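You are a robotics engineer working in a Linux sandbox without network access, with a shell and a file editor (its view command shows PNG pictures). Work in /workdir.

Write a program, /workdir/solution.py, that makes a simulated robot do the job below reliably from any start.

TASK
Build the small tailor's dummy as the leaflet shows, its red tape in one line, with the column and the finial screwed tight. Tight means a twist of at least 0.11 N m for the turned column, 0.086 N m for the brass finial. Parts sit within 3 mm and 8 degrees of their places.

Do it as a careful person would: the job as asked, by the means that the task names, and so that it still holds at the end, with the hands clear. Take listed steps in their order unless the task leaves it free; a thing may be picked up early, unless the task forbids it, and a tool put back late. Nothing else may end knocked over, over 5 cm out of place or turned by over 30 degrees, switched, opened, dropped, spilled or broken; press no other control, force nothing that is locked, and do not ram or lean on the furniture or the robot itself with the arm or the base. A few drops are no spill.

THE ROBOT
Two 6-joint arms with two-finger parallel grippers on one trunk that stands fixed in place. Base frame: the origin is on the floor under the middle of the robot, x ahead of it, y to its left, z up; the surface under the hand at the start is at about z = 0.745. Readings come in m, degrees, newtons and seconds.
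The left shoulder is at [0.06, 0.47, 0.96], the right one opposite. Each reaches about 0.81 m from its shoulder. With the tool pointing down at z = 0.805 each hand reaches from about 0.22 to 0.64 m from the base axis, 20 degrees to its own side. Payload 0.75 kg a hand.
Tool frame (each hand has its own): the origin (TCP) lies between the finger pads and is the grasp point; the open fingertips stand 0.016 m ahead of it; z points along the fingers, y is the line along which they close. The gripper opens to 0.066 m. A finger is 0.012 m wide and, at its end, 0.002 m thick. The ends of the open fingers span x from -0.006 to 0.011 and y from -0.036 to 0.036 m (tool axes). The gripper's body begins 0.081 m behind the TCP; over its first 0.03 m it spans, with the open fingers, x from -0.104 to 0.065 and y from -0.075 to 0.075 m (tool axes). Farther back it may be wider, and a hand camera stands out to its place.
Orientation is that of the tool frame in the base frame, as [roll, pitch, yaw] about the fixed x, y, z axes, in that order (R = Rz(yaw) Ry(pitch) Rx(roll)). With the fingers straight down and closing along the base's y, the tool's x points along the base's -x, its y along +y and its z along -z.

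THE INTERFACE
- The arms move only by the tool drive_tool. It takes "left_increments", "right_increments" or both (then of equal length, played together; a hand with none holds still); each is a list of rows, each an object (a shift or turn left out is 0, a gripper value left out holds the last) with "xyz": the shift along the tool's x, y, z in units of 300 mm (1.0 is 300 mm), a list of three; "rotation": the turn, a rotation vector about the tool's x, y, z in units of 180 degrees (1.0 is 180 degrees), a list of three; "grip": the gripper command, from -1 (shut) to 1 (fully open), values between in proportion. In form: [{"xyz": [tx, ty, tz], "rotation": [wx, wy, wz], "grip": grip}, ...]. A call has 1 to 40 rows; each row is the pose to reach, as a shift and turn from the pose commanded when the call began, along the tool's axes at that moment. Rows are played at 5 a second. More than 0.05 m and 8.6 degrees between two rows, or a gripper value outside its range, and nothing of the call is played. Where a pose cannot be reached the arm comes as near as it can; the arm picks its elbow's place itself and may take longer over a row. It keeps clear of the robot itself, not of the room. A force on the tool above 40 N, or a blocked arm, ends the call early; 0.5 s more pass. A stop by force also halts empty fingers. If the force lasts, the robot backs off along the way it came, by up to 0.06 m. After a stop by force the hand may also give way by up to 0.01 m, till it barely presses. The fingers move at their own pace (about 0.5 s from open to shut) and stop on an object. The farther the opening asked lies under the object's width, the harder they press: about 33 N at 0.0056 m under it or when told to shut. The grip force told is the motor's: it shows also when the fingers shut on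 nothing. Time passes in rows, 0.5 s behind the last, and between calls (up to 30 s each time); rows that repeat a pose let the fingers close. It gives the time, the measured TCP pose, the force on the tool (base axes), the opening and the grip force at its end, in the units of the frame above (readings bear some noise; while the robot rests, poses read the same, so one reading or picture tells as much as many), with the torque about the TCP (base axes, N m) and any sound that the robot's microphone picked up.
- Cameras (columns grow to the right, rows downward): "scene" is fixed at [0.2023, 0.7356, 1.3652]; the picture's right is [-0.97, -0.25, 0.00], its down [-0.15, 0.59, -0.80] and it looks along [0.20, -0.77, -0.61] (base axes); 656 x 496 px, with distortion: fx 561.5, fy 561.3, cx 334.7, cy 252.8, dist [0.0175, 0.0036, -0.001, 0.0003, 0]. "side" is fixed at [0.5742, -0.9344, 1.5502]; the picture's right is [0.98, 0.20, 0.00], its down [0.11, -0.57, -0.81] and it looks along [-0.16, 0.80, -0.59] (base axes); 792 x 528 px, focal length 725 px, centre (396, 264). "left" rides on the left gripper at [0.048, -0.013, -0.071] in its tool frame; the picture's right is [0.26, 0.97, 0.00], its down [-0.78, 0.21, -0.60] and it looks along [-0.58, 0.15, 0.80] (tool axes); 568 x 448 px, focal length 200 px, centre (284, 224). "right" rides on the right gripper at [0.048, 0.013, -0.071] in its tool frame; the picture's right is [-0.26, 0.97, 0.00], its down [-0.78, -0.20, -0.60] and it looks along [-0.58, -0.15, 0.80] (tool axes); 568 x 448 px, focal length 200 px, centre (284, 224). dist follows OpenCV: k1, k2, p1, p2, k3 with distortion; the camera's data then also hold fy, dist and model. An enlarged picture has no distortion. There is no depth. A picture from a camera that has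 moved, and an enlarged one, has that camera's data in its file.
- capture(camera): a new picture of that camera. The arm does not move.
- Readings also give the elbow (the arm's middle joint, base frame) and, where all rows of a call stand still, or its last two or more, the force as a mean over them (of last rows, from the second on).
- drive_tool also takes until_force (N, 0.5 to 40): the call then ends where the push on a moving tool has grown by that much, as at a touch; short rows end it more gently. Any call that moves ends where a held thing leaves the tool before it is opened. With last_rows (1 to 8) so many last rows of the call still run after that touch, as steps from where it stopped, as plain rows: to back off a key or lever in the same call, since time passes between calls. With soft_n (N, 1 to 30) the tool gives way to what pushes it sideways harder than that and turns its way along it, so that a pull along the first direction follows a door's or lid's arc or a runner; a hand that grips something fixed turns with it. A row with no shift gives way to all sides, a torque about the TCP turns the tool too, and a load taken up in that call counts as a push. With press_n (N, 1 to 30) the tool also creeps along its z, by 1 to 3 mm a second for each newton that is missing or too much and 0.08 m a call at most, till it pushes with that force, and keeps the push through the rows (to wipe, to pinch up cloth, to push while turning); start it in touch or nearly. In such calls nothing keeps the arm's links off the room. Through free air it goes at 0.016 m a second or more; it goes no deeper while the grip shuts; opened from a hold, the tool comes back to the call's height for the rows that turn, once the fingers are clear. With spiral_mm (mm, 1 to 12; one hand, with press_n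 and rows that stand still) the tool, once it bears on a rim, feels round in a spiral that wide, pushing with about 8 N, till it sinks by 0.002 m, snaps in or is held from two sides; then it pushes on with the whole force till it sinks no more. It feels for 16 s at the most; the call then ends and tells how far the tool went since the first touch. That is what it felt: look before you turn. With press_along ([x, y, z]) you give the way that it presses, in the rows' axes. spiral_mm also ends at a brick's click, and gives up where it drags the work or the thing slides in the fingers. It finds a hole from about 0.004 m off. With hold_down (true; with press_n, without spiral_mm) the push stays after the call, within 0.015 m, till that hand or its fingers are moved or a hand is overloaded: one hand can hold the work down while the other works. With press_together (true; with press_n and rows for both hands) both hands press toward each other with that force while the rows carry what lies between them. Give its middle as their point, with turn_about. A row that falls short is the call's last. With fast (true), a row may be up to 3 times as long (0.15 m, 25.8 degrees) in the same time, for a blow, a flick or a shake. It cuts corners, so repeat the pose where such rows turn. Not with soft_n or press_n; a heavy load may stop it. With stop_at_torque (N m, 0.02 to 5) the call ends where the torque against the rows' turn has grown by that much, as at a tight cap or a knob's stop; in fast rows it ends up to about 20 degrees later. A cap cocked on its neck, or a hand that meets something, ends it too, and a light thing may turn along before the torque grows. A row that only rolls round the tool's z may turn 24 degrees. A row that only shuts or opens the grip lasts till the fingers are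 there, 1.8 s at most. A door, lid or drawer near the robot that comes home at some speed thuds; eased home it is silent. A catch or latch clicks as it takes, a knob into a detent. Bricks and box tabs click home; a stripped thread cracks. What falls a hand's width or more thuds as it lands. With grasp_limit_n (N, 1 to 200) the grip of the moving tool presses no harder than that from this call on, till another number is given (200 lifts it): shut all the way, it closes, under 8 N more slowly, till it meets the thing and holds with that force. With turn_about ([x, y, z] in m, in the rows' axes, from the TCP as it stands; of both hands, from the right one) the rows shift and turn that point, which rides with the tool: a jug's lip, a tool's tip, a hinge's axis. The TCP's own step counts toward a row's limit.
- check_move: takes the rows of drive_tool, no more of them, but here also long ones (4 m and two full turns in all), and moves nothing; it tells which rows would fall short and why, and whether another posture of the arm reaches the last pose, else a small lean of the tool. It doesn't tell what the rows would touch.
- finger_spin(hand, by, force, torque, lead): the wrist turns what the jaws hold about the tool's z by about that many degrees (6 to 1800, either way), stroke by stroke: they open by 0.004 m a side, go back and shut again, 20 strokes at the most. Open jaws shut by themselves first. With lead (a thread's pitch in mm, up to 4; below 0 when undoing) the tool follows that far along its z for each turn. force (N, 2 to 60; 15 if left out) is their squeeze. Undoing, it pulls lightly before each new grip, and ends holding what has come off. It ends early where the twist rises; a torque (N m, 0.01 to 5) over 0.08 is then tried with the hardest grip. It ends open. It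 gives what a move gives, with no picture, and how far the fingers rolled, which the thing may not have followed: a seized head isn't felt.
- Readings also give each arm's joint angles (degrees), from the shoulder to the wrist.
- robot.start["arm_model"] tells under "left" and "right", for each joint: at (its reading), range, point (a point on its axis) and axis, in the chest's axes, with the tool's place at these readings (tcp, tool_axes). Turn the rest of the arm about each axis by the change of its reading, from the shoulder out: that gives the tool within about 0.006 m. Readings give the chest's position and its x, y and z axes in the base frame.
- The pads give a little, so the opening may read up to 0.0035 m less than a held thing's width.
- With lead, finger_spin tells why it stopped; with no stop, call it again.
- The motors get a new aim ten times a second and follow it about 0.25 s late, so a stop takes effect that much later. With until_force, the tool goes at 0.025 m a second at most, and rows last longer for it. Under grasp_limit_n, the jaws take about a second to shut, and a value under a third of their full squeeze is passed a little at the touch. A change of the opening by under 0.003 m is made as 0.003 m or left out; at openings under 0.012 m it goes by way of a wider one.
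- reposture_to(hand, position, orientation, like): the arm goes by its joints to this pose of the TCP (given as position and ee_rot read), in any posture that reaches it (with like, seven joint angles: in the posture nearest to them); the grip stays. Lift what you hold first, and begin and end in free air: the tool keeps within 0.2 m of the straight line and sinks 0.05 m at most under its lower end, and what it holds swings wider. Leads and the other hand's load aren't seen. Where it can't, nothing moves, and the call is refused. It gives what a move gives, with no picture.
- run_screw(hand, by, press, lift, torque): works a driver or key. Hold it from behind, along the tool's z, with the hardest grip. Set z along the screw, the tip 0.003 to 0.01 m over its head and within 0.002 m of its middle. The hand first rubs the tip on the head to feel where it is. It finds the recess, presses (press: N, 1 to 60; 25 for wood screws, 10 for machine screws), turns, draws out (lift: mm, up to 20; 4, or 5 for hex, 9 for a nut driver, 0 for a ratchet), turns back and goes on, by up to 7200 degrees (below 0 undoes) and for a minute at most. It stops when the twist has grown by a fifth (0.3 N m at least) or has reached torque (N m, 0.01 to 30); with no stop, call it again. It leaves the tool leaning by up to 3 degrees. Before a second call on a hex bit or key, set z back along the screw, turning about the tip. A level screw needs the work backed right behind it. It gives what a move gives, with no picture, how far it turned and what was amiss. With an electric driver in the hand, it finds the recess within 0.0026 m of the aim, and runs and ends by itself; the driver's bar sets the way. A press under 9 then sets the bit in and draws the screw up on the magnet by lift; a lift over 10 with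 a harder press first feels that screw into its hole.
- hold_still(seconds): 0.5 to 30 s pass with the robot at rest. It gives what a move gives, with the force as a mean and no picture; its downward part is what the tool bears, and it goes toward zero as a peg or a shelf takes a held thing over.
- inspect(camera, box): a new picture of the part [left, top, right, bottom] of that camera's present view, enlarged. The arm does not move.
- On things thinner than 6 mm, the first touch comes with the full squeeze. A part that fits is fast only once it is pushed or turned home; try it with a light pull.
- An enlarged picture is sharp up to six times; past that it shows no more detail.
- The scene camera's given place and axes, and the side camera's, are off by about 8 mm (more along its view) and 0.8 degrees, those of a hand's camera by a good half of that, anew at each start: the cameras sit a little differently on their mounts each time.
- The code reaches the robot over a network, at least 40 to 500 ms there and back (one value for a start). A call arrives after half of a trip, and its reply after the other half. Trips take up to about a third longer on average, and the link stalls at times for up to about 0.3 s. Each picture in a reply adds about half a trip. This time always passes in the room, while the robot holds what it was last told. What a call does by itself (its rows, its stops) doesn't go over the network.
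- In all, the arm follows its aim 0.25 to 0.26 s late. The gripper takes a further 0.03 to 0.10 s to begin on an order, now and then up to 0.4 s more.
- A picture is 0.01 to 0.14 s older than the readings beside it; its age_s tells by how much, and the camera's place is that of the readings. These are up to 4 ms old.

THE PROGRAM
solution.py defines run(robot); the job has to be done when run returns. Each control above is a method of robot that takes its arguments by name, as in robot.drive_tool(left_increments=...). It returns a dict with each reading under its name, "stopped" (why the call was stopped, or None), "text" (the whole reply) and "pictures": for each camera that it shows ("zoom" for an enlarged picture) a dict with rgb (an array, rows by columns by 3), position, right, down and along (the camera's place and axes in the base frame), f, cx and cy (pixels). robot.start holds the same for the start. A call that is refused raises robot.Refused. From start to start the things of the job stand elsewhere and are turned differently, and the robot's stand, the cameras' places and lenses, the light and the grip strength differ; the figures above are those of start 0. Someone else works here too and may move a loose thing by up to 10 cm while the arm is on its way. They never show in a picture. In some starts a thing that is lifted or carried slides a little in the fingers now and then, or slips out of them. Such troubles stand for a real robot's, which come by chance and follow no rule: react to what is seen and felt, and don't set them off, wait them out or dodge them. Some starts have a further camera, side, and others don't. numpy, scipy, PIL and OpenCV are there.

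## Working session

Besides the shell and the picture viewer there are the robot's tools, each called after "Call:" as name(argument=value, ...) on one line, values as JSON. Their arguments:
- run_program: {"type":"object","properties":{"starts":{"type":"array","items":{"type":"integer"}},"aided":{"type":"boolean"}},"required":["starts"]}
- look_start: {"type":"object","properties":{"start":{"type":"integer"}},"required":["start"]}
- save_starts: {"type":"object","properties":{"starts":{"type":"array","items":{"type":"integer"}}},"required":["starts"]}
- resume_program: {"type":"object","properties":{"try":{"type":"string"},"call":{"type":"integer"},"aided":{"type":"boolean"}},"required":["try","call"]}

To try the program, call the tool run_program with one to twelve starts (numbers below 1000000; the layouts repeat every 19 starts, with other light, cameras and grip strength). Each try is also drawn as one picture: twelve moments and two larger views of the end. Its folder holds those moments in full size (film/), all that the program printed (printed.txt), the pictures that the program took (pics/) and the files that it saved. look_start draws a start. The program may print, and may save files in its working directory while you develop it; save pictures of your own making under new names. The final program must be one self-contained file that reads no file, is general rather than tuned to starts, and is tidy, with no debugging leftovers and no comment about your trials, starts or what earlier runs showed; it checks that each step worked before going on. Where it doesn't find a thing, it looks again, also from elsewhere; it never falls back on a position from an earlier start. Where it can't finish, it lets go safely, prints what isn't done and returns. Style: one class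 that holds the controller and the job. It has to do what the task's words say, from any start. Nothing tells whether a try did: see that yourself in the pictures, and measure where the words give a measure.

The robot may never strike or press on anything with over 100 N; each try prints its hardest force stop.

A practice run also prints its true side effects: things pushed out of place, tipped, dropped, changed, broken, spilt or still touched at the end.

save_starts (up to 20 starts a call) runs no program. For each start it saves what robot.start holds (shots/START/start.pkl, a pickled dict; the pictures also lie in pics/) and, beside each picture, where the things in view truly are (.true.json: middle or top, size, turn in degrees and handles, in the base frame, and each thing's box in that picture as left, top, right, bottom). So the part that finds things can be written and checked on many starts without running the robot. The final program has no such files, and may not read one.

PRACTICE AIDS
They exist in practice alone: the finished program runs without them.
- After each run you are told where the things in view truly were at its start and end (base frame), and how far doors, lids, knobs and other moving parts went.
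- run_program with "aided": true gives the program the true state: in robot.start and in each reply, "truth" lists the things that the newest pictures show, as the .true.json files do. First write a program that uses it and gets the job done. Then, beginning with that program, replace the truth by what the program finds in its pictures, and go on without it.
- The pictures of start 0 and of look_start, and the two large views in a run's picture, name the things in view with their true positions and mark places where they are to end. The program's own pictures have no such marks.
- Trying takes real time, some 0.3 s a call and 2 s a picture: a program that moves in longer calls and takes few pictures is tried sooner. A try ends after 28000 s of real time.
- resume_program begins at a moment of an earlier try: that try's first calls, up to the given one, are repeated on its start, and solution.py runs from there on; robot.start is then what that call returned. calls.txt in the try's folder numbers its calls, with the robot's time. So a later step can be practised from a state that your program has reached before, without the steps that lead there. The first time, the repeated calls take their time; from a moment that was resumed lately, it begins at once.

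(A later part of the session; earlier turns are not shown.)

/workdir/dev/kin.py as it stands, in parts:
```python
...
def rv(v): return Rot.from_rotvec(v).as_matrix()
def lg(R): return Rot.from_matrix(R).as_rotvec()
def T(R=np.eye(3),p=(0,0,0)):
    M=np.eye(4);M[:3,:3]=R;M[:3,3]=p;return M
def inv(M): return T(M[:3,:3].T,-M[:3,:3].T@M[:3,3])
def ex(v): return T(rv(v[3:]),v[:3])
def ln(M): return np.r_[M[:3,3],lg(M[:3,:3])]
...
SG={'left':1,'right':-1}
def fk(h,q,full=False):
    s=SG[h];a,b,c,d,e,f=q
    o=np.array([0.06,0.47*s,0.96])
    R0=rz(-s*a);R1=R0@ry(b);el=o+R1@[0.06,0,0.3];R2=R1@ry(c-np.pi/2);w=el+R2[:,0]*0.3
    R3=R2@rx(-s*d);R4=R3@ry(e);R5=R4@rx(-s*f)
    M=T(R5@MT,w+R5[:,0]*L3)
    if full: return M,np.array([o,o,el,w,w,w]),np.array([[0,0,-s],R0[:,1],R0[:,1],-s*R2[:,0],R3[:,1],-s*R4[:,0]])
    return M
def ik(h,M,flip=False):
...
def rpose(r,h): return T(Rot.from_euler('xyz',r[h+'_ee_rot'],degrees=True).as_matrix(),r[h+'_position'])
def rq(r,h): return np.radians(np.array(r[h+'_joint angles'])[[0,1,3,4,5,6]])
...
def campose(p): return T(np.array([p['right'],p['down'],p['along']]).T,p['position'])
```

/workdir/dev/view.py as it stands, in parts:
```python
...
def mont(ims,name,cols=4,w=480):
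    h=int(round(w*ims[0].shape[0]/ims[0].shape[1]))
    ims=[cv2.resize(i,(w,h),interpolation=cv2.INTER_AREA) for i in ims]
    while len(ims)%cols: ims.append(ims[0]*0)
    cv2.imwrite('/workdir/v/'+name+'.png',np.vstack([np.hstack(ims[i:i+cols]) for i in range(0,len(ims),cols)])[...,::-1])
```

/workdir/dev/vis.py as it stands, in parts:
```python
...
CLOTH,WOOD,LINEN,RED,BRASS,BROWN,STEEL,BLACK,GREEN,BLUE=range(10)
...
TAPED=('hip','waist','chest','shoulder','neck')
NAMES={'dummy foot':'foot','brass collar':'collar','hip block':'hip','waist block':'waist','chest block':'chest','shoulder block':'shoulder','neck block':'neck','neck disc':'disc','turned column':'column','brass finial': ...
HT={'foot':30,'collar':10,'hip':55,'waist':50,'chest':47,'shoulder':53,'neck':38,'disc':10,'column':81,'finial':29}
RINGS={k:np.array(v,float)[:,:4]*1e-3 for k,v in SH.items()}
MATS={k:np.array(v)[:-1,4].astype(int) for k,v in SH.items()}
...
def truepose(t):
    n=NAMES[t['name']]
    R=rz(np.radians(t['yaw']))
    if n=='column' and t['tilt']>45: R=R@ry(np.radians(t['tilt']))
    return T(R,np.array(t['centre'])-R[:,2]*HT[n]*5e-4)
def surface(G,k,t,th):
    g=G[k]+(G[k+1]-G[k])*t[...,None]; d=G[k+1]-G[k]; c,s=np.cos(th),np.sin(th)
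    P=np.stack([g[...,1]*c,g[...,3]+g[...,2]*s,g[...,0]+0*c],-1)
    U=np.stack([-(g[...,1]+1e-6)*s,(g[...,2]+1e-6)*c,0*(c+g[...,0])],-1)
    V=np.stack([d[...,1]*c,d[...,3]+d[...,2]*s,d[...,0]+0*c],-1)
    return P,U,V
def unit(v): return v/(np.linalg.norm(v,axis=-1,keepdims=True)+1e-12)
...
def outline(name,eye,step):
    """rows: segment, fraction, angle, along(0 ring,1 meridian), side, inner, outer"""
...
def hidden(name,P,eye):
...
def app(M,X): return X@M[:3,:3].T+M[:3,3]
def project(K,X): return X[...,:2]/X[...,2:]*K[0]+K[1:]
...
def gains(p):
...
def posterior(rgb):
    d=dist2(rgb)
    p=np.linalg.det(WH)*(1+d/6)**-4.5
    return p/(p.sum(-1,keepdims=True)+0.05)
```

View /workdir/v/a.png

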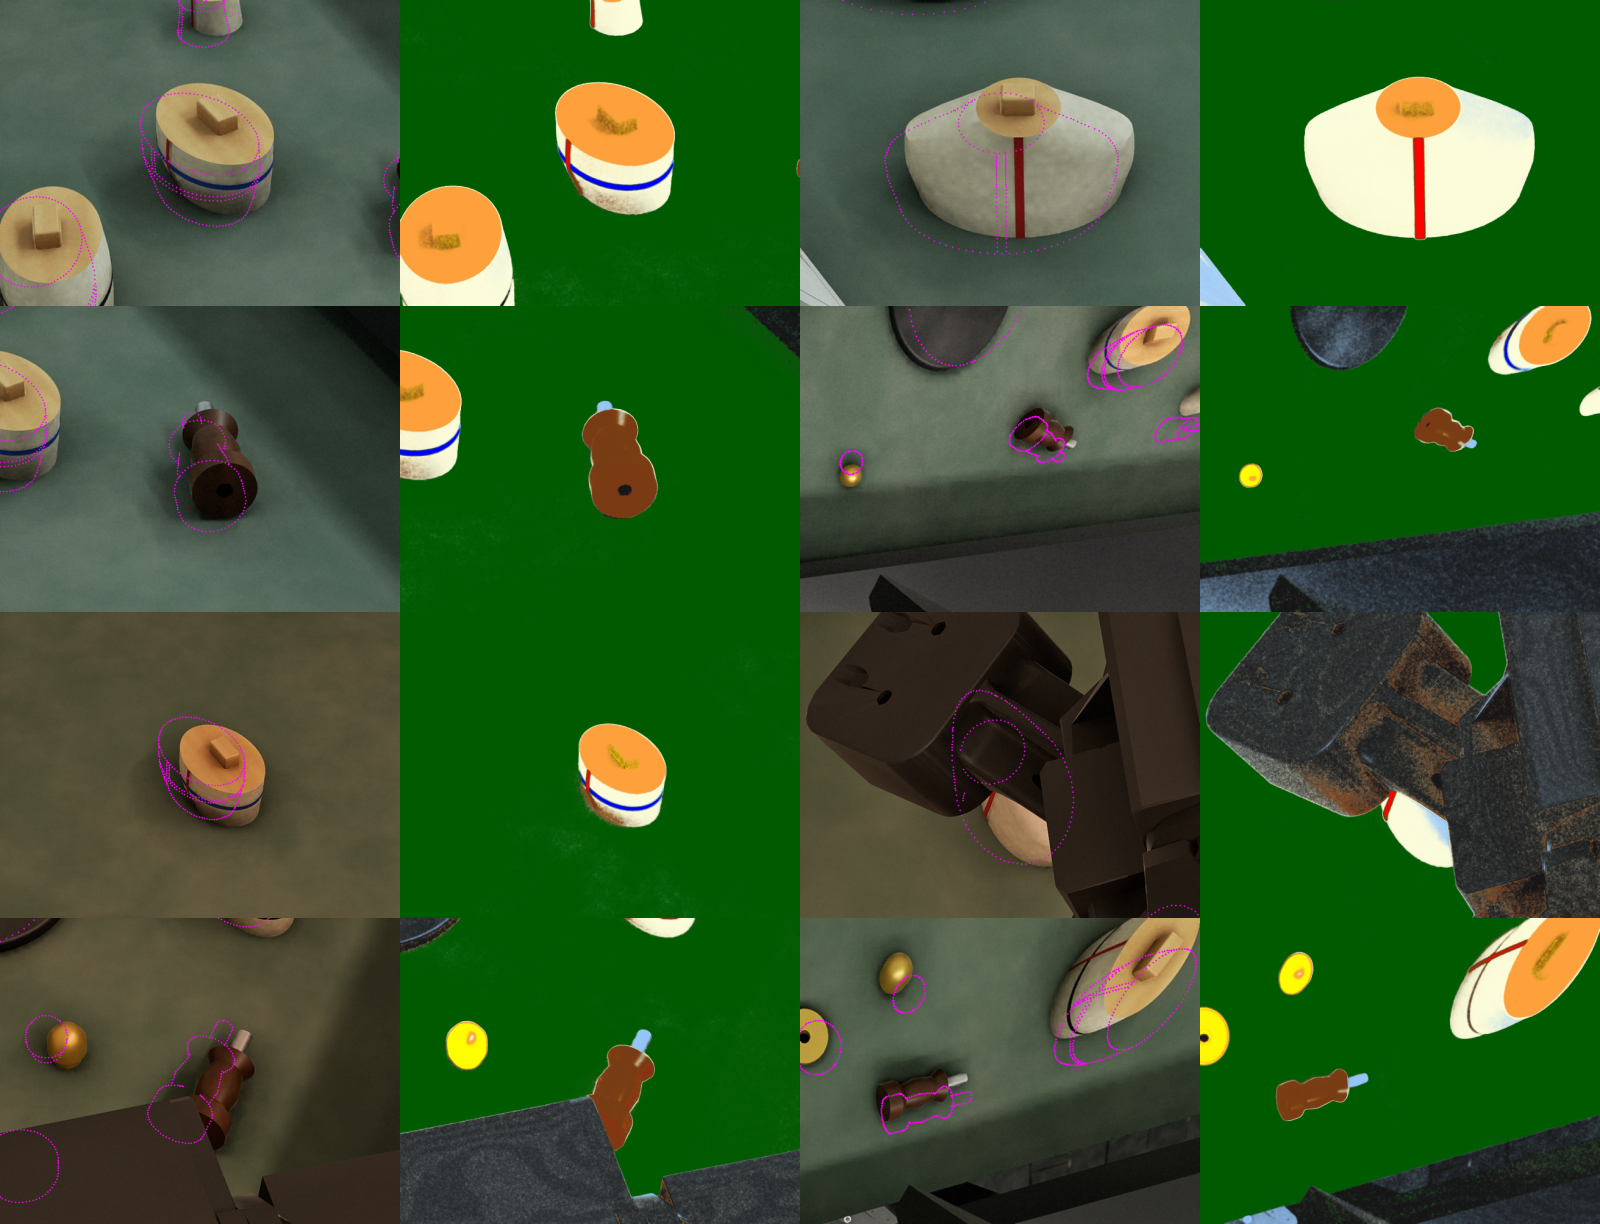

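```bash
cd /workdir/dev; cat >> vis.py <<'E'
class Pic:
    def __init__(s,p,g):
        s.rgb=p['rgb']; s.im=cv2.GaussianBlur(p['rgb'].astype(np.float32),(0,0),0.7)*g.astype(np.float32)
        s.K=np.array([p['f'],p['cx']-0.5,p['cy']-0.5]); s.pose=campose(p); s._low=None
    @property
    def low(s):
        if s._low is None: s._low=posterior(cv2.resize(s.im,None,fx=1/3,fy=1/3,interpolation=cv2.INTER_AREA)).astype(np.float32)
        return s._low
def edges(pic,name,M,others=(),px=7):
    eye=inv(M)[:3,3]; depth=np.linalg.norm(eye)
    o=outline(name,eye,max(px*depth/pic.K[0],0.0012))
    P,U,V=surface(RINGS[name],o[:,0].astype(int),o[:,1],o[:,2])
    ok=~hidden(name,P,eye)
    X=app(M,P); ok&=X[:,2]>0.02
    for n2,M2 in others:
        I=inv(M2); ok[ok]=~hidden(n2,app(I,X[ok]),I[:3,3])
    o,P,U,V,X=o[ok],P[ok],unit(U[ok]),unit(V[ok]),X[ok]
    mer=o[:,3:4]>0; R=M[:3,:3]
    u=project(pic.K,X)
    t=unit(project(pic.K,X+np.where(mer,V,U)@R.T*1e-4)-u)
    n=np.stack([-t[:,1],t[:,0]],1)
    tape=o[:,5:6]==RED
    inward=np.where(mer,np.where(tape,U*o[:,4:5],-unit(np.cross(U,V))),V*o[:,4:5])
    n*=np.sign(np.sum(n*(project(pic.K,X+inward@R.T*1e-4)-u),1))[:,None]
    return o,P,u,n
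def coarse(pic,name,M,reach,others=()):
    o,P,u,n=edges(pic,name,M,others,px=10)
    H,W=pic.im.shape[:2]
    if len(o)<8: return M,0
    low=pic.low; r=int(reach/3)+1; pad=r+4
    big=np.zeros((low.shape[0]+4*pad,low.shape[1]+4*pad,10),np.float32); big[2*pad:-2*pad,2*pad:-2*pad]=low
    valid=np.zeros(big.shape[:2],np.float32); valid[2*pad:-2*pad,2*pad:-2*pad]=1
    S=np.zeros((2*r+1,2*r+1),np.float32)
    thin=np.isin(o[:,5],(RED,GREEN,BLUE))|np.isin(o[:,6],(GREEN,BLUE))|((o[:,6]==BLACK)&(o[:,5]==LINEN))|((o[:,5]==BLACK)&(o[:,6]==LINEN))
    for i in np.nonzero(~thin)[0]:
        a=np.round((u[i]+4*n[i]-1)/3).astype(int)+2*pad; b=np.round((u[i]-4*n[i]-1)/3).astype(int)+2*pad
        if min(*a,*b)<r or max(a[0],b[0])>=big.shape[1]-r or max(a[1],b[1])>=big.shape[0]-r: continue
        m=int(o[i,5]); A=np.s_[a[1]-r:a[1]+r+1,a[0]-r:a[0]+r+1]; B=np.s_[b[1]-r:b[1]+r+1,b[0]-r:b[0]+r+1]
        S+=big[A+(m,)]*(valid[B]-big[B+(m,)])
    y,x=np.unravel_index(np.argmax(cv2.GaussianBlur(S,(0,0),0.8)),S.shape)
    c=app(M,np.array([0,0,HT[name]*5e-4])); c2=c+np.r_[(np.array([x,y])-r)*3*c[2]/pic.K[0],0]
    ax=np.cross(unit(c),unit(c2))
    return T(rv(ax))@M,S[y,x]/max((~thin).sum(),1)
def search(pic,o,u,n,L):
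    s=np.arange(-L-4,L+5,dtype=np.float32)
    g=(u[:,None]+n[:,None]*s[None,:,None]).astype(np.float32)
    H,W=pic.im.shape[:2]
    inb=(g[...,0]>1)&(g[...,0]<W-2)&(g[...,1]>1)&(g[...,1]<H-2)
    c=cv2.remap(pic.im,g[...,0],g[...,1],cv2.INTER_LINEAR,borderMode=cv2.BORDER_REPLICATE)
    p=posterior(c); i=np.arange(len(o))
    pin=p[i,:,o[:,5].astype(int)]; pout=np.where(o[:,6:7]<0,1-pin,p[i,:,o[:,6].astype(int)])
    d=np.zeros(c.shape[:2]); d[:,1:-1]=np.linalg.norm(c[:,2:]-c[:,:-2],axis=-1)
    def sh(a,k): return a[:,4+k:a.shape[1]-4+k]
    a=np.maximum(sh(pin,2),sh(pin,3))*np.maximum(sh(pout,-2),sh(pout,-3))*np.clip(sh(d,0)/15,0,1)
    a*=(sh(d,0)>=sh(d,1))&(sh(d,0)>sh(d,-1))&sh(inb,3)&sh(inb,-3)
    j=np.argmax(a*np.exp(-(s[4:-4]/L)**2),1); q=a[i,j]; j=j+4
    l,m,r=d[i,j-1],d[i,j],d[i,j+1]
    off=s[j]+np.clip(0.5*(l-r)/(l-2*m+r-1e-9),-.5,.5)
    dark=(p[i,j-3,BLACK]>0.5)&(o[:,6]<0)
    return off,q>0.4,dark,inb[:,L+4]
def jac(K,M,P,n):
    X=app(M,P); g=np.c_[n,-np.sum(n*X[:,:2],1)/X[:,2]]*(K[0]/X[:,2:]); g=g@M[:3,:3]
    return np.c_[g,np.cross(P,g)]
def refine(pic,name,M,others=(),sig=(0.01,0.06),Ls=(14,8,5,3,3)):
    M0=M; prior=np.diag(np.repeat(1/np.array(sig)**2,3))
    for L in Ls:
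        o,P,u,n=edges(pic,name,M,others)
        if len(o)<8: return None
        off,ok,dark,inb=search(pic,o,u,n,L)
        if L>5: ok&=~dark
        if ok.sum()<8: return None
        tgt=u+n*off[:,None]
        for it in range(4):
            r=np.sum(n*(project(pic.K,app(M,P))-tgt),1); J=jac(pic.K,M,P,n)
            sc=max(L/(2.5+it*1.5),0.6); w=ok/(1+(r/sc)**2)**2/(sc*sc*4)
            M=M@ex(-np.linalg.solve((J.T*w)@J+prior,(J.T*w)@r+prior@ln(inv(M0)@M)))
    r=np.sum(n*(project(pic.K,app(M,P))-tgt),1)
    return dict(M=M,o=o[ok],tgt=tgt[ok],n=n[ok],r=r[ok],frac=(ok&(abs(r)<1.5)).sum()/max(inb.sum(),1),cnt=(ok&(abs(r)<1.5)).sum(),all=(u,ok))
E
cat > shapefit.py <<'E'
import pickle,time,sys,os
from vis import *
import vis
import scipy.sparse as sp, scipy.sparse.linalg as sl
np.set_printoptions(precision=2,suppress=True,linewidth=170)
if os.path.exists('rings.pkl'): RINGS.update(pickle.load(open('rings.pkl','rb')))
def load():
    views=[];parts={};cams={}
    for s in [0,2,6,10]:
        L=pickle.load(open(f'/workdir/runs/006_start{s}/log.pkl','rb'))
        g={c:gains(p) for c,p in L[0][2]['pictures'].items()}
        for n,k,r,t in L:
            for x in r.get('truth',[]):
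                if x['name'] in NAMES: parts[s,NAMES[x['name']]]=truepose(x)
        last=None
        for n,k,r,t in L:
            if n=='hold_still': last=r
            if n!='inspect' or (t[0]=='fixed' and t[2] is None): continue
            key=(s,t[1]) if t[0]=='fixed' else (s,t[1],t[2])
            pic=Pic(r['pictures']['zoom'],g[k['camera']])
            cams.setdefault(key,dict(M=pic.pose.copy(),given=pic.pose,read=last if t[0]=='pose' else None,cmd=t[3] if t[0]=='pose' else None))
            views.append((key,pic))
    return views,parts,cams
views,parts,cams=load(); truth={k:v.copy() for k,v in parts.items()}
if os.path.exists('state.pkl'): parts,cams=pickle.load(open('state.pkl','rb')); first=False
else: first=True
def measure(first):
    obs=[]
    for key,pic in views:
        C=inv(cams[key]['M']); Ms={n:C@M for (s,n),M in parts.items() if s==key[0]}
        for n,M in Ms.items():
            c=app(M,np.array([0,0,HT[n]*5e-4]))
            if c[2]<0.05: continue
            u=project(pic.K,c);H,W=pic.im.shape[:2]
            if not(10<u[0]<W-10 and 10<u[1]<H-10): continue
            oth=[(a,b) for a,b in Ms.items() if a!=n]
            if first: M,sc=coarse(pic,n,M,(0.035 if len(key)==2 else 0.045)*pic.K[0]/c[2],oth)
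            f=refine(pic,n,M,oth,Ls=(14,8,5,3) if first else (5,4),sig=(0.01,0.03) if first else (0.001,0.01))
            if f is None or f['cnt']<20 or f['frac']<0.35: continue
            f.update(key=key,name=n,K=pic.K,pic=pic); obs.append(f)
    return obs
def sparam(n):
    G=RINGS[n];B=[];pr=[]
    for k in range(len(G)):
        def add(idx,s):
            b=np.zeros_like(G)
            for i in idx: b[i]=1
            B.append(b);pr.append(s)
        if k>0 and G[k,0]-G[k-1,0]>1e-4:
            same=[(j,0) for j in range(k,len(G)) if abs(G[j,0]-G[k,0])<1e-5]
            smooth=n in TAPED+('finial',) and 0<k<len(G)-1 and MATS[n][k]==MATS[n][k-1]
            if not smooth: add(same,0.002)
        if G[k,1]>0:
            if n in TAPED and (MATS[n][k]!=STEEL):
                add([(k,1)],0.002);add([(k,2)],0.002);add([(k,3)],0.001)
            else: add([(k,1),(k,2)],0.002)
    return np.array(B),np.array(pr)
BIAS=np.zeros(2)
def bundle(obs,shape,iters=5,sc0=6):
    global BIAS
    idx={};N=0
    for k in cams: idx[k]=N;N+=6
    for k in parts: idx[k]=N;N+=6
    SP={n:sparam(n) for n in RINGS}
    for n in RINGS: idx[n]=N;N+=len(SP[n][1])
    G0={n:G.copy() for n,G in RINGS.items()}
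    for it in range(iters):
        Hh=np.zeros((N,N));g=np.zeros(N);rs=[]
        sc=max(sc0/2**it,0.6)
        for f in obs:
            n=f['name'];pk=(f['key'][0],n);C=cams[f['key']]['M'];M=inv(C)@parts[pk];o=f['o'];k=o[:,0].astype(int)
            P=surface(RINGS[n],k,o[:,1],o[:,2])[0];X=app(M,P)
            r=np.sum(f['n']*(project(f['K'],X)-f['tgt']),1);f['r']=r;rs.append(r)
            Jp=jac(f['K'],M,P,f['n']);gc=Jp[:,:3]@M[:3,:3].T;Jc=-np.c_[gc,np.cross(X,gc)]
            Js=np.stack([np.sum(surface(b,k,o[:,1],o[:,2])[0]*Jp[:,:3],1) for b in SP[n][0]],1)*shape
            J=np.c_[Jc,Jp,Js];I=np.r_[idx[f['key']]+np.arange(6),idx[pk]+np.arange(6),idx[n]+np.arange(Js.shape[1])]
            w=1/(1+(r/sc)**2)**(1 if sc>1 else 2)/(1+(f['K'][0]/X[:,2]*2e-4)**2)
            Hh[np.ix_(I,I)]+=(J.T*w)@J;g[I]+=(J.T*w)@r
        def prior(i,e,s):
            I=i+np.arange(len(e));Hh[I,I]+=1/s**2;g[I]+=e/s**2
        for k,c in cams.items(): prior(idx[k],ln(inv(c['given'])@c['M']),np.array([.05]*3+[.2]*3))
        for k,M in parts.items():
            e=ln(inv(truth[k])@M)
            prior(idx[k],e,np.array([.0002,.0002,.0002,.01,.01,.01] if k[1]=='column' else [.0001,.0001,1e-6,1e-5,1e-5,.003]) if k[1] in TAPED+('column',) else np.array([.0001,.0001,1e-6,1e-5,1e-5,1e-5]))
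        for n in RINGS: prior(idx[n],np.zeros(len(SP[n][1])),SP[n][1]*0.3)
        d=-np.linalg.solve(Hh,g)
        for k,c in cams.items(): c['M']=c['M']@ex(d[idx[k]:idx[k]+6])
        for k in parts: parts[k]=parts[k]@ex(d[idx[k]:idx[k]+6])
        for n in RINGS: RINGS[n]=RINGS[n]+np.tensordot(d[idx[n]:idx[n]+len(SP[n][1])],SP[n][0],1)
        rs=np.concatenate(rs)
    print('med',np.median(abs(rs)),len(rs),len(obs),flush=True)
    for k,c in cams.items(): c['cov']=np.linalg.inv(Hh[idx[k]:idx[k]+6,idx[k]:idx[k]+6]); c['n']=sum(f['key']==k for f in obs)
if __name__=='__main__':
    for k in parts:
        if k[1]!='column':
            truth[k][2,3]=0.745
            if first: parts[k][2,3]=0.745
    for rep in range(int(sys.argv[1])):
        t=time.time();obs=measure(first);print('measure',time.time()-t)
        if first: bundle(obs,0,8,60)
        else: bundle(obs,1,4,2)
        first=False
        pickle.dump((parts,cams),open('state.pkl','wb'));pickle.dump(RINGS,open('rings.pkl','wb'))
    for n in RINGS:
        r=np.concatenate([f['r']*np.linalg.norm(f['M'][:3,3])/f['K'][0] for f in obs if f['name']==n])
        print(n,'med mm',np.median(abs(r))*1e3,np.mean([f['frac'] for f in obs if f['name']==n]));print((RINGS[n]*1e3).T)
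    from view import mont
    ims=[]
    for n in RINGS:
        for f in sorted([f for f in obs if f['name']==n],key=lambda f:-f['cnt'])[:5:4]:
            im=f['pic'].rgb;u,ok=f['all'];lo=u.min(0)-10;sz=(u.max(0)+10-lo).max();k=400/sz
            im=cv2.warpAffine(im,np.array([[k,0,-lo[0]*k],[0,k,-lo[1]*k]]),(400,400))
            for a,b in zip((u-lo)*k,ok): cv2.circle(im,(int(a[0]+.5),int(a[1]+.5)),1,(0,255,255) if b else (255,0,255),-1)
            ims.append(im)
    mont(ims,'a',5,400)
E
rm -f state.pkl rings.pkl; time python3 shapefit.py 4
```

```text
measure 30.40918755531311
med 0.7233032456533367 26800 567
measure 9.894965648651123
med 0.22950504918708026 24745 495
measure 9.795612335205078
med 0.18276471358024557 34554 654
measure 9.74189043045044
med 0.17098123998771128 34965 680
foot med mm 0.20075905443004272 0.8404791031617403
[[ 0.    0.    8.24 10.42 10.   15.   22.36 22.36 27.85 29.75 29.75]
 [ 0.   65.32 66.03 64.9  60.   40.   17.    4.1   3.87  3.29  0.  ]
 [ 0.   65.32 66.03 64.9  60.   40.   17.    4.1   3.87  3.29  0.  ]
 [ 0.    0.    0.    0.    0.    0.    0.    0.    0.    0.    0.  ]]
column med mm 0.23096606067913372 0.755153298143412
[[ 0.    0.   12.38 17.67 31.67 47.04 55.   55.   79.33 79.21 79.21]
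 [ 0.   16.83 16.75 10.98 13.44 10.41 14.91  4.54  4.15  4.23  0.  ]
 [ 0.   16.83 16.75 10.98 13.44 10.41 14.91  4.54  4.15  4.23  0.  ]
 [ 0.    0.    0.    0.    0.    0.    0.    0.    0.    0.    0.  ]]
collar med mm 0.12878890998471726 0.8767578931185493
[[ 0.    0.    9.81  9.81]
 [ 5.5  19.97 21.11  5.5 ]
 [ 5.5  19.97 21.11  5.5 ]
 [ 0.    0.    0.    0.  ]]
disc med mm 0.12615052226130116 0.9572839621527003
[[ 0.    0.    9.09  9.09]
 [ 3.5  15.43 15.17  3.5 ]
 [ 3.5  15.43 15.17  3.5 ]
 [ 0.    0.    0.    0.  ]]
finial med mm 0.14310416517473942 0.922348947988473
[[ 0.    0.    3.    5.    9.   14.   18.   22.   26.   29.   29.  ]
 [ 0.    8.89  9.5  10.59 12.14 11.91 11.96  9.83  7.17  1.49  0.  ]
 [ 0.    8.89  9.5  10.59 12.14 11.91 11.96  9.83  7.17  1.49  0.  ]
 [ 0.    0.    0.    0.    0.    0.    0.    0.    0.    0.    0.  ]]
hip med mm 0.08260372009700559 0.6219431382377533
[[ 0.    0.    7.   14.   18.16 21.44 30.   38.   44.99 44.99]
 [ 0.   42.4  43.51 43.29 43.68 43.59 42.45 40.26 38.51  0.  ]
 [ 0.   26.53 27.21 27.25 27.71 27.62 26.94 26.21 25.02  0.  ]
 [ 0.   -0.25 -0.31 -0.31 -0.27 -0.28 -0.23 -0.51 -0.27  0.  ]]
waist med mm 0.057465946812021176 0.7290317866953572
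[[ 0.    0.    8.   16.   21.26 24.58 34.   40.   40.  ]
 [ 0.   38.44 36.   32.76 32.36 32.22 32.67 34.03  0.  ]
 [ 0.   24.99 24.12 22.76 22.33 22.21 23.13 23.54  0.  ]
 [ 0.    0.33 -0.01 -0.44 -0.58 -0.76 -1.4  -1.67  0.  ]]
chest med mm 0.07305451740822629 0.6073398704498228
[[ 0.    0.    8.   15.   20.29 23.53 31.   36.97 36.97]
 [ 0.   33.97 35.57 37.09 38.98 39.42 40.07 41.04  0.  ]
 [ 0.   23.47 24.56 21.67 27.71 27.67 27.56 27.06  0.  ]
 [ 0.    1.61  1.37  1.03 -0.36 -0.39 -0.19  0.61  0.  ]]
shoulder med mm 0.10069688035455418 0.8025643017545863
[[ 0.    0.    8.   16.   24.   29.   34.   39.   43.01 43.01]
 [ 0.   40.89 43.51 45.52 45.36 44.55 34.94 22.65 16.39  0.  ]
 [ 0.   26.97 25.27 22.12 19.15 17.38 16.61 15.9  15.06  0.  ]
 [ 0.   -0.02  0.79  1.74  2.62  2.92  2.82  2.46  1.99  0.  ]]
neck med mm 0.12190576600174377 0.8500702340486828
[[ 0.    0.    7.   14.   21.99 21.99 37.   38.   38.  ]
 [ 0.   16.51 14.89 14.1  13.86  2.81  2.65  1.94  0.  ]
 [ 0.   15.01 14.42 14.07 13.87  2.81  2.65  1.94  0.  ]
 [ 0.    0.04  0.05 -0.04 -0.    0.    0.    0.    0.  ]]
real	1m16.361s
user	1m13.669s
sys	0m2.574s
```

View /workdir/v/a.png

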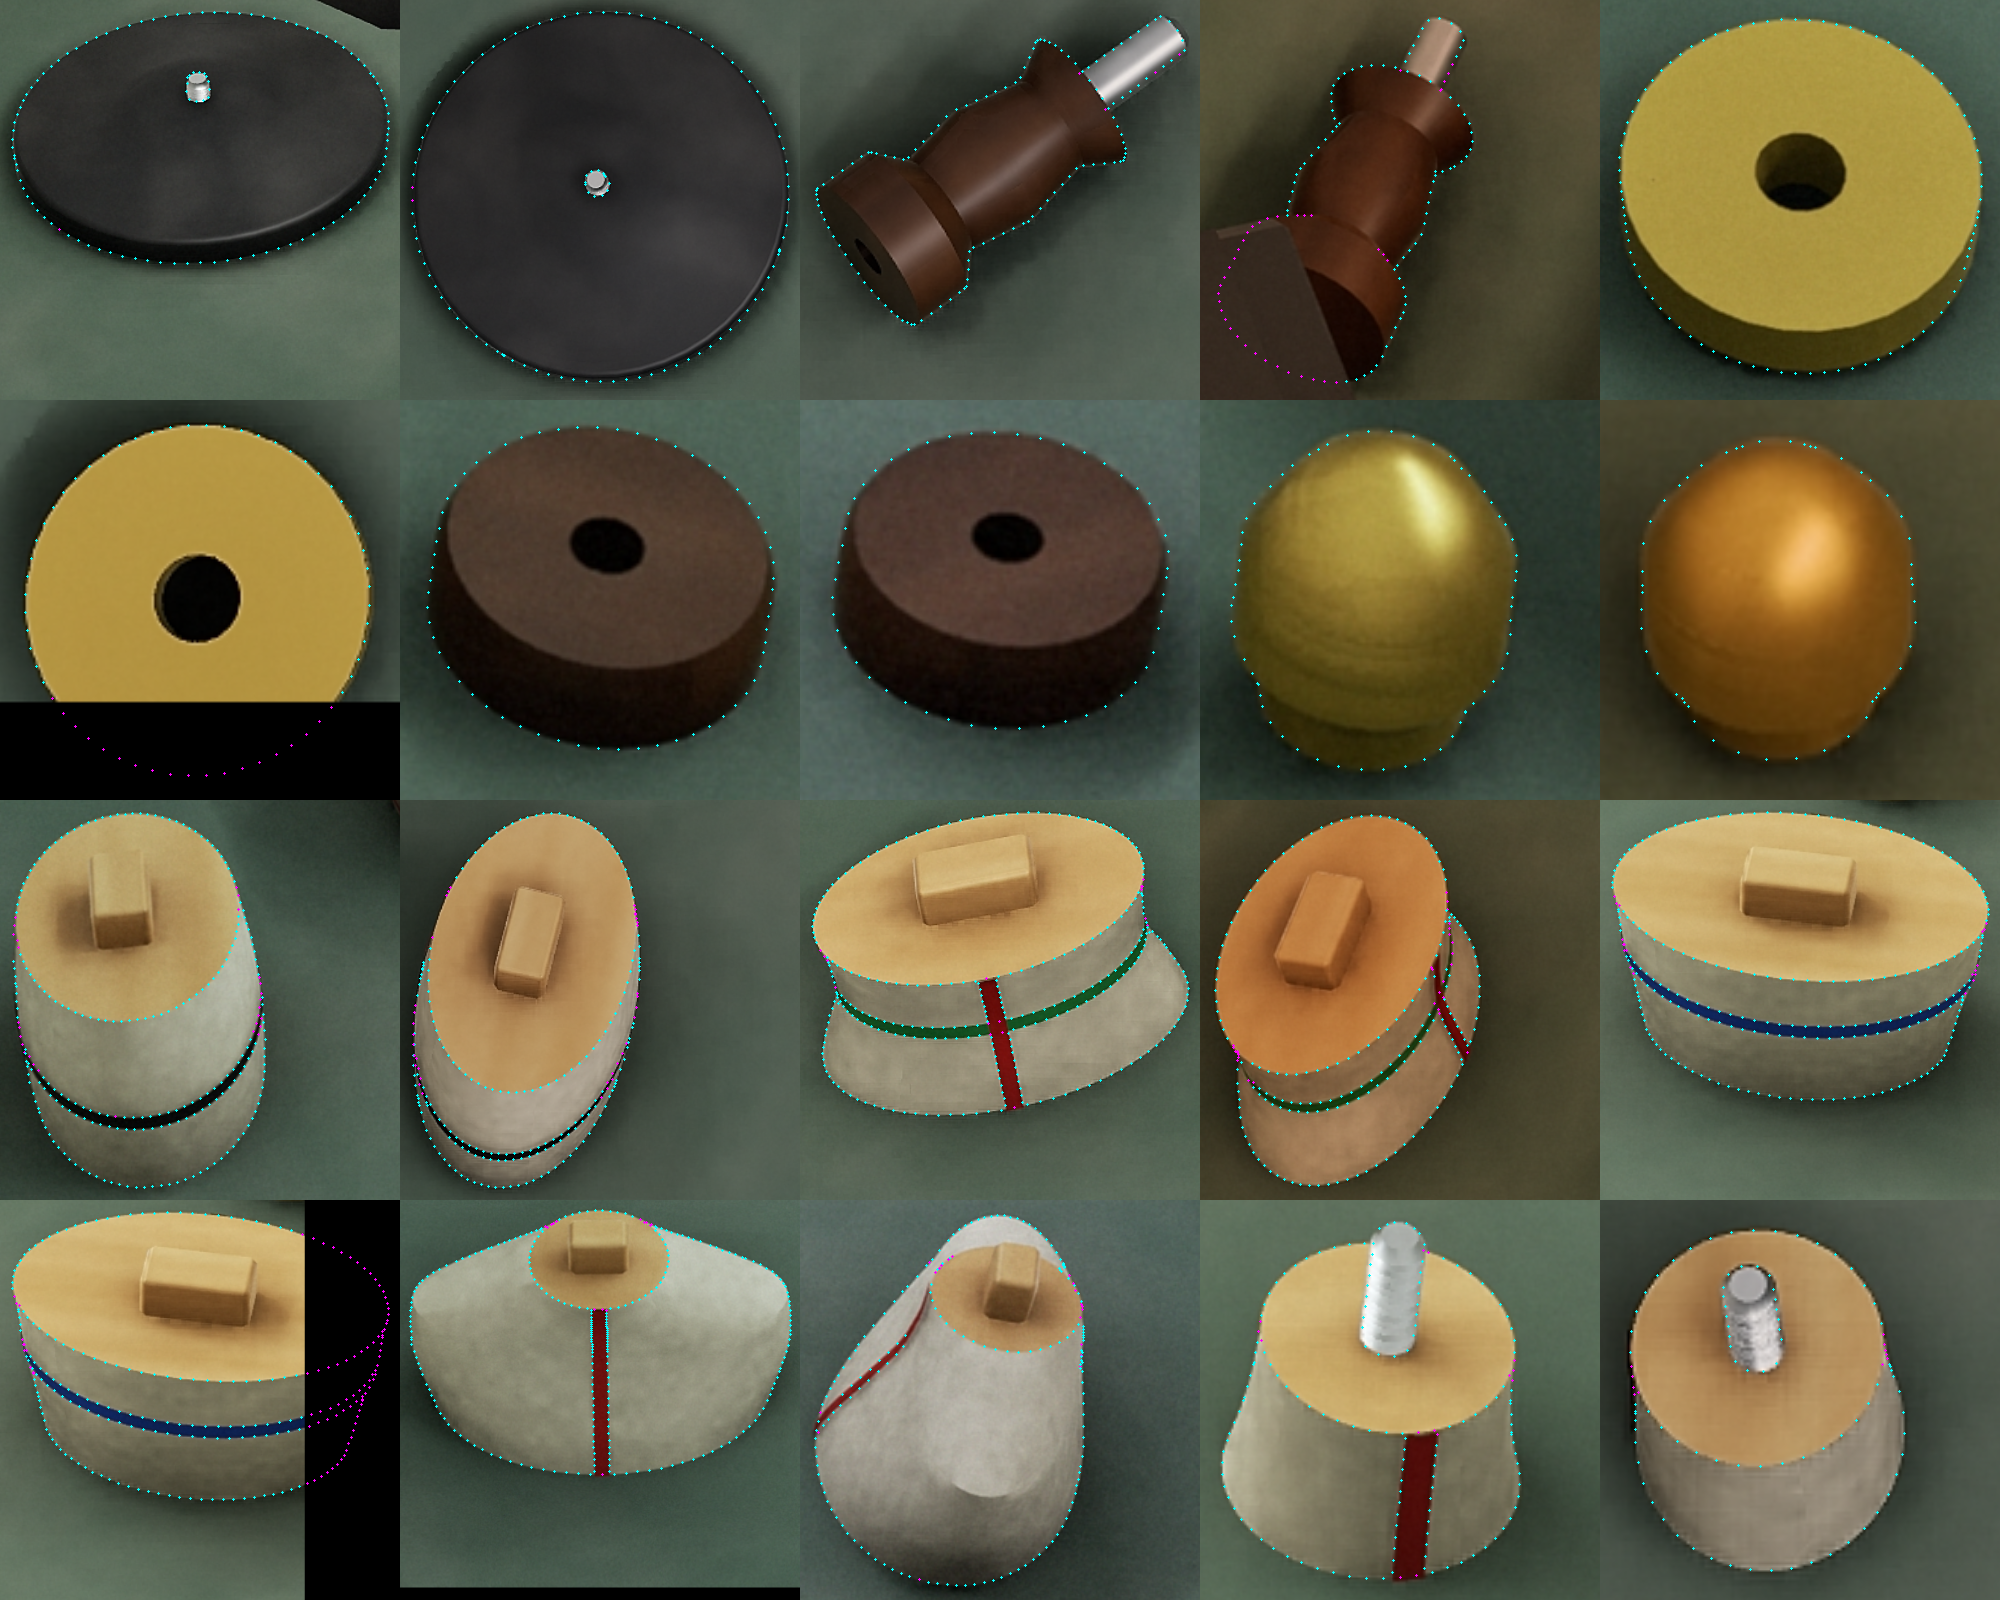

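```bash
cd /workdir/dev; cat > kinfit.py <<'E'
import pickle
from kin import *
from scipy.optimize import least_squares
np.set_printoptions(precision=2,suppress=True,linewidth=170)
parts,cams=pickle.load(open('state.pkl','rb'))
def gravq(h,q):
    M,pts,ax=fk(h,q,True)
    ms=[(0.8,(pts[1]+pts[2])/2+0.0,2),(0.75,(pts[2]+pts[3])/2,4),(0.9,pts[3]+(M[:3,3]-pts[3])*0.5,6)]
    t=np.zeros(6)
    for m,c,n in ms:
        for j in range(n): t[j]+=ax[j]@np.cross(c-pts[j],[0,0,-9.81*m])
    return t
if __name__=='__main__':
  for k,c in cams.items():
    if len(k)==2: e=ln(inv(c['given'])@c['M']);print(k,e[:3]*1e3,np.degrees(e[3:]))
  for s in [0,2,6,10]:
    for h in SG:
        D=[c for k,c in cams.items() if len(k)==3 and k[0]==s and k[1]==h and c['n']>=3]
        Q=np.array([rq(c['read'],h) for c in D]); TG=np.array([gravq(h,q) for q in Q])
        mounts=[inv(rpose(c['read'],h))@c['given'] for c in D]; mount=mounts[0]
        def res(x,mode):
            out=[]
            for c,q,t in zip(D,Q,TG):
                dq=x[:6].copy()
                if mode>=1: dq[1:]+=x[12:17]*t[1:]
                if mode>=2: dq[1:]+=x[17:22]*np.tanh(t[1:]/0.03)
                M=fk(h,q+dq)@ex(x[6:12])@mount
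                e=ln(inv(M)@c['M']); out.append(np.r_[e[:3]*1e3,np.degrees(e[3:])*4])
            return np.r_[np.ravel(out),x*3]
        if s==0 and h=='left':
            for c,q,t in zip(D,Q,TG):
                Mt=c['M']@inv(mount);Mr=rpose(c['read'],h)
                print(np.degrees(q).round(0),(Mt[:3,3]-Mr[:3,3])*1e3,np.degrees(lg(Mt[:3,:3]@Mr[:3,:3].T)),'sag',np.degrees(q-ik(h,c['cmd'])))
        for mode in range(3):
            f=least_squares(res,np.zeros(22),args=(mode,),loss='soft_l1');x=f.x
            e=f.fun[:-22].reshape(-1,6)
            print(s,h,len(D),mode,'err',np.median(abs(e),0)*1.5/[1,1,1,4,4,4],'dq',np.degrees(x[:6]),'mnt',x[6:9]*1e3,np.degrees(x[9:12]),np.degrees(x[12:17]) if mode else '',np.degrees(x[17:]) if mode>1 else '')
E
python3 kinfit.py
```

```text
(0, 'scene') [0.47 3.2  7.08] [-0.36 -0.31  0.47]
(0, 'side') [ 1.69 -2.6   1.9 ] [0.06 0.19 0.07]
(2, 'scene') [3.95 1.18 8.64] [ 0.54 -0.73  0.14]
(2, 'side') [ 4.66  4.84 -3.83] [-0.16  0.14 -0.11]
(6, 'scene') [ 1.6  -3.86 -5.39] [-0.54 -0.46  0.59]
(6, 'side') [2.22 2.13 1.26] [ 0.29 -0.19 -0.31]
(10, 'scene') [-9.43 -4.68 -4.3 ] [-0.01 -0.17 -0.28]
(10, 'side') [4.94 2.16 6.52] [-0.05  0.17  0.11]
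[35. 24. 78. 16. 84. 12.] [-0.2   2.71 -5.34] [ 4.02 -2.52  1.55] sag [-0.13  0.72  0.67 -0.24  0.08 -0.17]
[  47.    9.   88.  -19.   72. -122.] [ 2.12 -8.17  1.88] [ 1.13 -4.09  1.32] sag [-0.24  1.4   0.34 -0.01 -0.2   0.45]
[ 16. -21. 136.  17.  46.   2.] [-0.78  3.92 -3.47] [ 2.59 -0.57  0.57] sag [ 0.37  0.98 -0.15 -0.23  0.37 -0.18]
[  50.   28.   68.    5.   79. -110.] [ 3.13 -6.5  -3.12] [ 2.42 -3.31  2.05] sag [ 0.19  0.71  0.38 -0.1  -0.15  0.31]
[  43.   16.   80.  -10.   83. -156.] [ 3.24 -6.32  0.02] [ 1.9  -3.73  1.73] sag [ 0.18  1.73  0.05  0.11 -0.03  0.46]
[  37.   -3.  117.   28.   62. -138.] [ 1.54 -2.36 -6.38] [ 3.35 -1.44  0.76] sag [ 0.17  1.15 -0.02 -0.3   0.08 -0.46]
[ 14.  10.  86.   6.  74. -32.] [ 2.35  3.44 -2.45] [ 3.3  -1.17  2.03] sag [ 0.18  0.55  0.88 -0.17  0.14 -0.16]
[ 46.  41.  61.  20.  68. -96.] [ 1.68 -4.71 -6.29] [ 2.92 -2.24  1.62] sag [ 0.28  0.62  0.99 -0.47 -0.21  0.2 ]
[  39.  -13.  124.    0.   53. -126.] [ 4.68 -4.75  0.23] [ 1.78 -2.21  0.79] sag [ 0.21  1.04  0.03 -0.16  0.16  0.35]
[ 62.   9.  89. -16.  68. -97.] [  2.87 -10.67   2.91] [ 0.45 -3.81  1.35] sag [-0.15  0.4   1.14  0.37 -0.17  0.22]
[  22.   -4.  102.   15.   76. -156.] [ 3.67 -1.79 -3.65] [ 3.43 -1.05  1.86] sag [ 0.26  1.29 -0.   -0.06 -0.03  0.19]
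[ 76.  36.  57. -22.  90. -60.] [ 4.23 -8.68  3.36] [-0.77 -4.54  1.68] sag [-0.07  0.75  0.79  0.22  0.16 -0.11]
[12. 26. 62. 19. 99. 20.] [-2.08  4.94 -7.49] [ 4.1  -0.68  2.47] sag [-0.07  0.84  0.54 -0.21  0.18 -0.27]
[  52.   36.   45.    7.   91. -153.] [ 0.48 -8.4  -3.44] [ 2.17 -2.98  3.03] sag [-0.15  0.92  0.37  0.01  0.45  0.23]
0 left 14 0 err [1.55 0.34 1.25 0.26 0.22 0.13] dq [ 1.79  0.04  0.22 -4.21 -0.81  2.1 ] mnt [1.35 4.28 0.89] [ 0.08  0.01 -2.11]  
0 left 14 1 err [1.53 0.47 1.29 0.24 0.2  0.1 ] dq [ 1.8  -0.02 -1.38 -4.23 -0.83  2.12] mnt [1.43 4.33 0.91] [ 0.06  0.02 -2.12] [ 0.01  0.43 -0.13  0.31  0.  ] 
0 left 14 2 err [1.53 0.52 1.2  0.24 0.17 0.09] dq [ 1.81 -0.01 -0.76 -4.25 -0.86  2.12] mnt [1.22 4.18 0.76] [ 0.1  -0.05 -2.12] [ 0.01  0.47 -0.56  1.35 -0.  ] [-0.01 -0.76  0.11 -0.23  0.  ]
0 right 13 0 err [0.41 0.81 0.45 0.15 0.07 0.12] dq [ 0.25 -1.2   1.52  0.49 -2.16  0.22] mnt [-2.65 -2.3  11.01] [ 0.13 -0.1   0.22]  
0 right 13 1 err [0.44 0.78 0.33 0.12 0.08 0.06] dq [ 0.25 -1.49  2.08  0.45 -2.07  0.22] mnt [-2.58 -2.35 11.68] [ 0.13 -0.11  0.22] [ 0.03 -0.16  0.88  0.02  0.  ] 
0 right 13 2 err [0.45 0.86 0.39 0.11 0.06 0.05] dq [ 0.25 -0.74  0.93  0.45 -2.04  0.22] mnt [-2.57 -2.33 11.73] [ 0.13 -0.1   0.22] [ 0.03 -0.1   1.42  0.15 -0.  ] [-0.74  0.93 -0.07 -0.06  0.  ]
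2 left 21 0 err [1.37 0.72 0.83 0.07 0.08 0.15] dq [ 0.05  0.9  -1.49 -1.52  2.75 -1.35] mnt [-3.59  1.05  3.21] [-0.01  0.4   1.35]  
2 left 21 1 err [1.3  0.63 0.79 0.09 0.12 0.11] dq [ 0.05  1.35 -1.78 -1.52  2.62 -1.35] mnt [-3.55  1.14  2.8 ] [-0.02  0.4   1.35] [-0.07  0.08 -0.14  0.56  0.  ] 
2 left 21 2 err [1.31 0.62 0.78 0.1  0.12 0.11] dq [ 0.05  0.67 -0.91 -1.52  2.62 -1.35] mnt [-3.55  1.16  2.8 ] [-0.02  0.4   1.35] [-0.07  0.09 -0.17  0.42 -0.  ] [ 0.67 -0.91  0.01  0.03  0.  ]
2 right 14 0 err [1.32 0.96 0.64 0.09 0.14 0.12] dq [-0.24 -0.4   0.64  1.29 -0.95 -1.85] mnt [ 1.24 -2.28 -1.1 ] [-0.5  -0.05 -1.84]  
2 right 14 1 err [1.29 0.84 0.72 0.21 0.16 0.11] dq [-0.23 -0.74  2.55  1.28 -0.92 -1.84] mnt [ 1.2  -2.23 -0.42] [-0.53 -0.04 -1.84] [ 0.04 -0.52  0.17  0.76  0.  ] 
2 right 14 2 err [1.28 0.85 0.7  0.2  0.16 0.1 ] dq [-0.23 -0.37  1.28  1.28 -0.92 -1.84] mnt [ 1.22 -2.25 -0.42] [-0.52 -0.04 -1.84] [ 0.04 -0.52  0.14  0.83  0.  ] [-0.37  1.28  0.01 -0.03  0.  ]
6 left 13 0 err [2.35 1.66 0.44 0.39 0.45 0.25] dq [ 1.97 -0.54  0.91 -3.78 -2.18 -1.86] mnt [-2.57  7.13  1.61] [0.14 0.2  1.86]  
6 left 13 1 err [2.42 1.53 0.54 0.34 0.53 0.33] dq [ 1.98 -0.75  0.59 -3.78 -2.11 -1.86] mnt [-2.53  7.22  1.89] [0.14 0.19 1.86] [ 0.03  0.09  0.31 -0.23  0.  ] 
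6 left 13 2 err [2.42 1.51 0.48 0.32 0.48 0.3 ] dq [ 1.99 -0.36  0.24 -3.78 -2.13 -1.85] mnt [-2.48  7.17  1.87] [0.15 0.2  1.85] [0.03 0.12 0.69 0.64 0.  ] [-0.36  0.24 -0.11 -0.22  0.  ]
6 right 14 0 err [2.3  1.44 1.26 0.24 0.14 0.13] dq [ 0.43 -1.48  2.06  0.72 -3.47  0.77] mnt [-0.51 -3.61  3.44] [-0.38  0.06  0.77]  
6 right 14 1 err [1.14 0.76 1.15 0.21 0.14 0.11] dq [ 0.43 -2.71  2.98  0.76 -3.2   0.81] mnt [-0.29 -3.71  5.61] [-0.42  0.07  0.81] [ 0.15 -0.27  0.24  1.13  0.  ] 
6 right 14 2 err [1.22 0.84 0.99 0.25 0.14 0.15] dq [ 0.43 -1.36  1.51  0.73 -3.18  0.81] mnt [-0.45 -3.64  5.68] [-0.43  0.02  0.81] [ 0.15 -0.29  0.48  1.98 -0.  ] [-1.36  1.51 -0.05 -0.19  0.  ]
10 left 15 0 err [1.17 1.28 0.81 0.12 0.07 0.09] dq [-0.47 -1.08  1.37  2.04 -1.68 -2.46] mnt [-7.79  1.39  6.9 ] [ 0.08 -0.14  2.46]  
10 left 15 1 err [1.22 1.32 0.89 0.12 0.15 0.09] dq [-0.45 -1.56  2.19  2.01 -1.44 -2.45] mnt [-7.94  1.45  8.41] [ 0.09 -0.14  2.45] [ 0.06 -0.26  0.48  0.44  0.  ] 
10 left 15 2 err [1.24 1.3  0.82 0.13 0.13 0.07] dq [-0.45 -0.78  1.11  1.99 -1.43 -2.45] mnt [-7.93  1.44  8.42] [ 0.1  -0.14  2.45] [ 0.06 -0.27  0.14  0.62 -0.  ] [-0.78  1.11  0.06 -0.03  0.  ]
10 right 13 0 err [0.91 0.79 0.93 0.09 0.12 0.15] dq [-0.75  0.44 -0.88  0.7   2.16  0.09] mnt [ 2.28 -2.64 -1.32] [ 0.26 -0.17  0.09]  
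10 right 13 1 err [0.71 0.69 0.64 0.2  0.12 0.12] dq [-0.75  0.93  0.15  0.68  2.09  0.06] mnt [ 2.38 -2.62 -1.57] [ 0.28 -0.13  0.06] [-0.06 -0.28 -0.26  0.06  0.  ] 
10 right 13 2 err [0.72 0.7  0.72 0.18 0.12 0.09] dq [-0.75  0.47  0.06  0.69  2.07  0.06] mnt [ 2.39 -2.56 -1.55] [ 0.27 -0.12  0.06] [-0.06 -0.27  0.02 -0.07  0.  ] [ 0.47  0.06 -0.09  0.05  0.  ]
```

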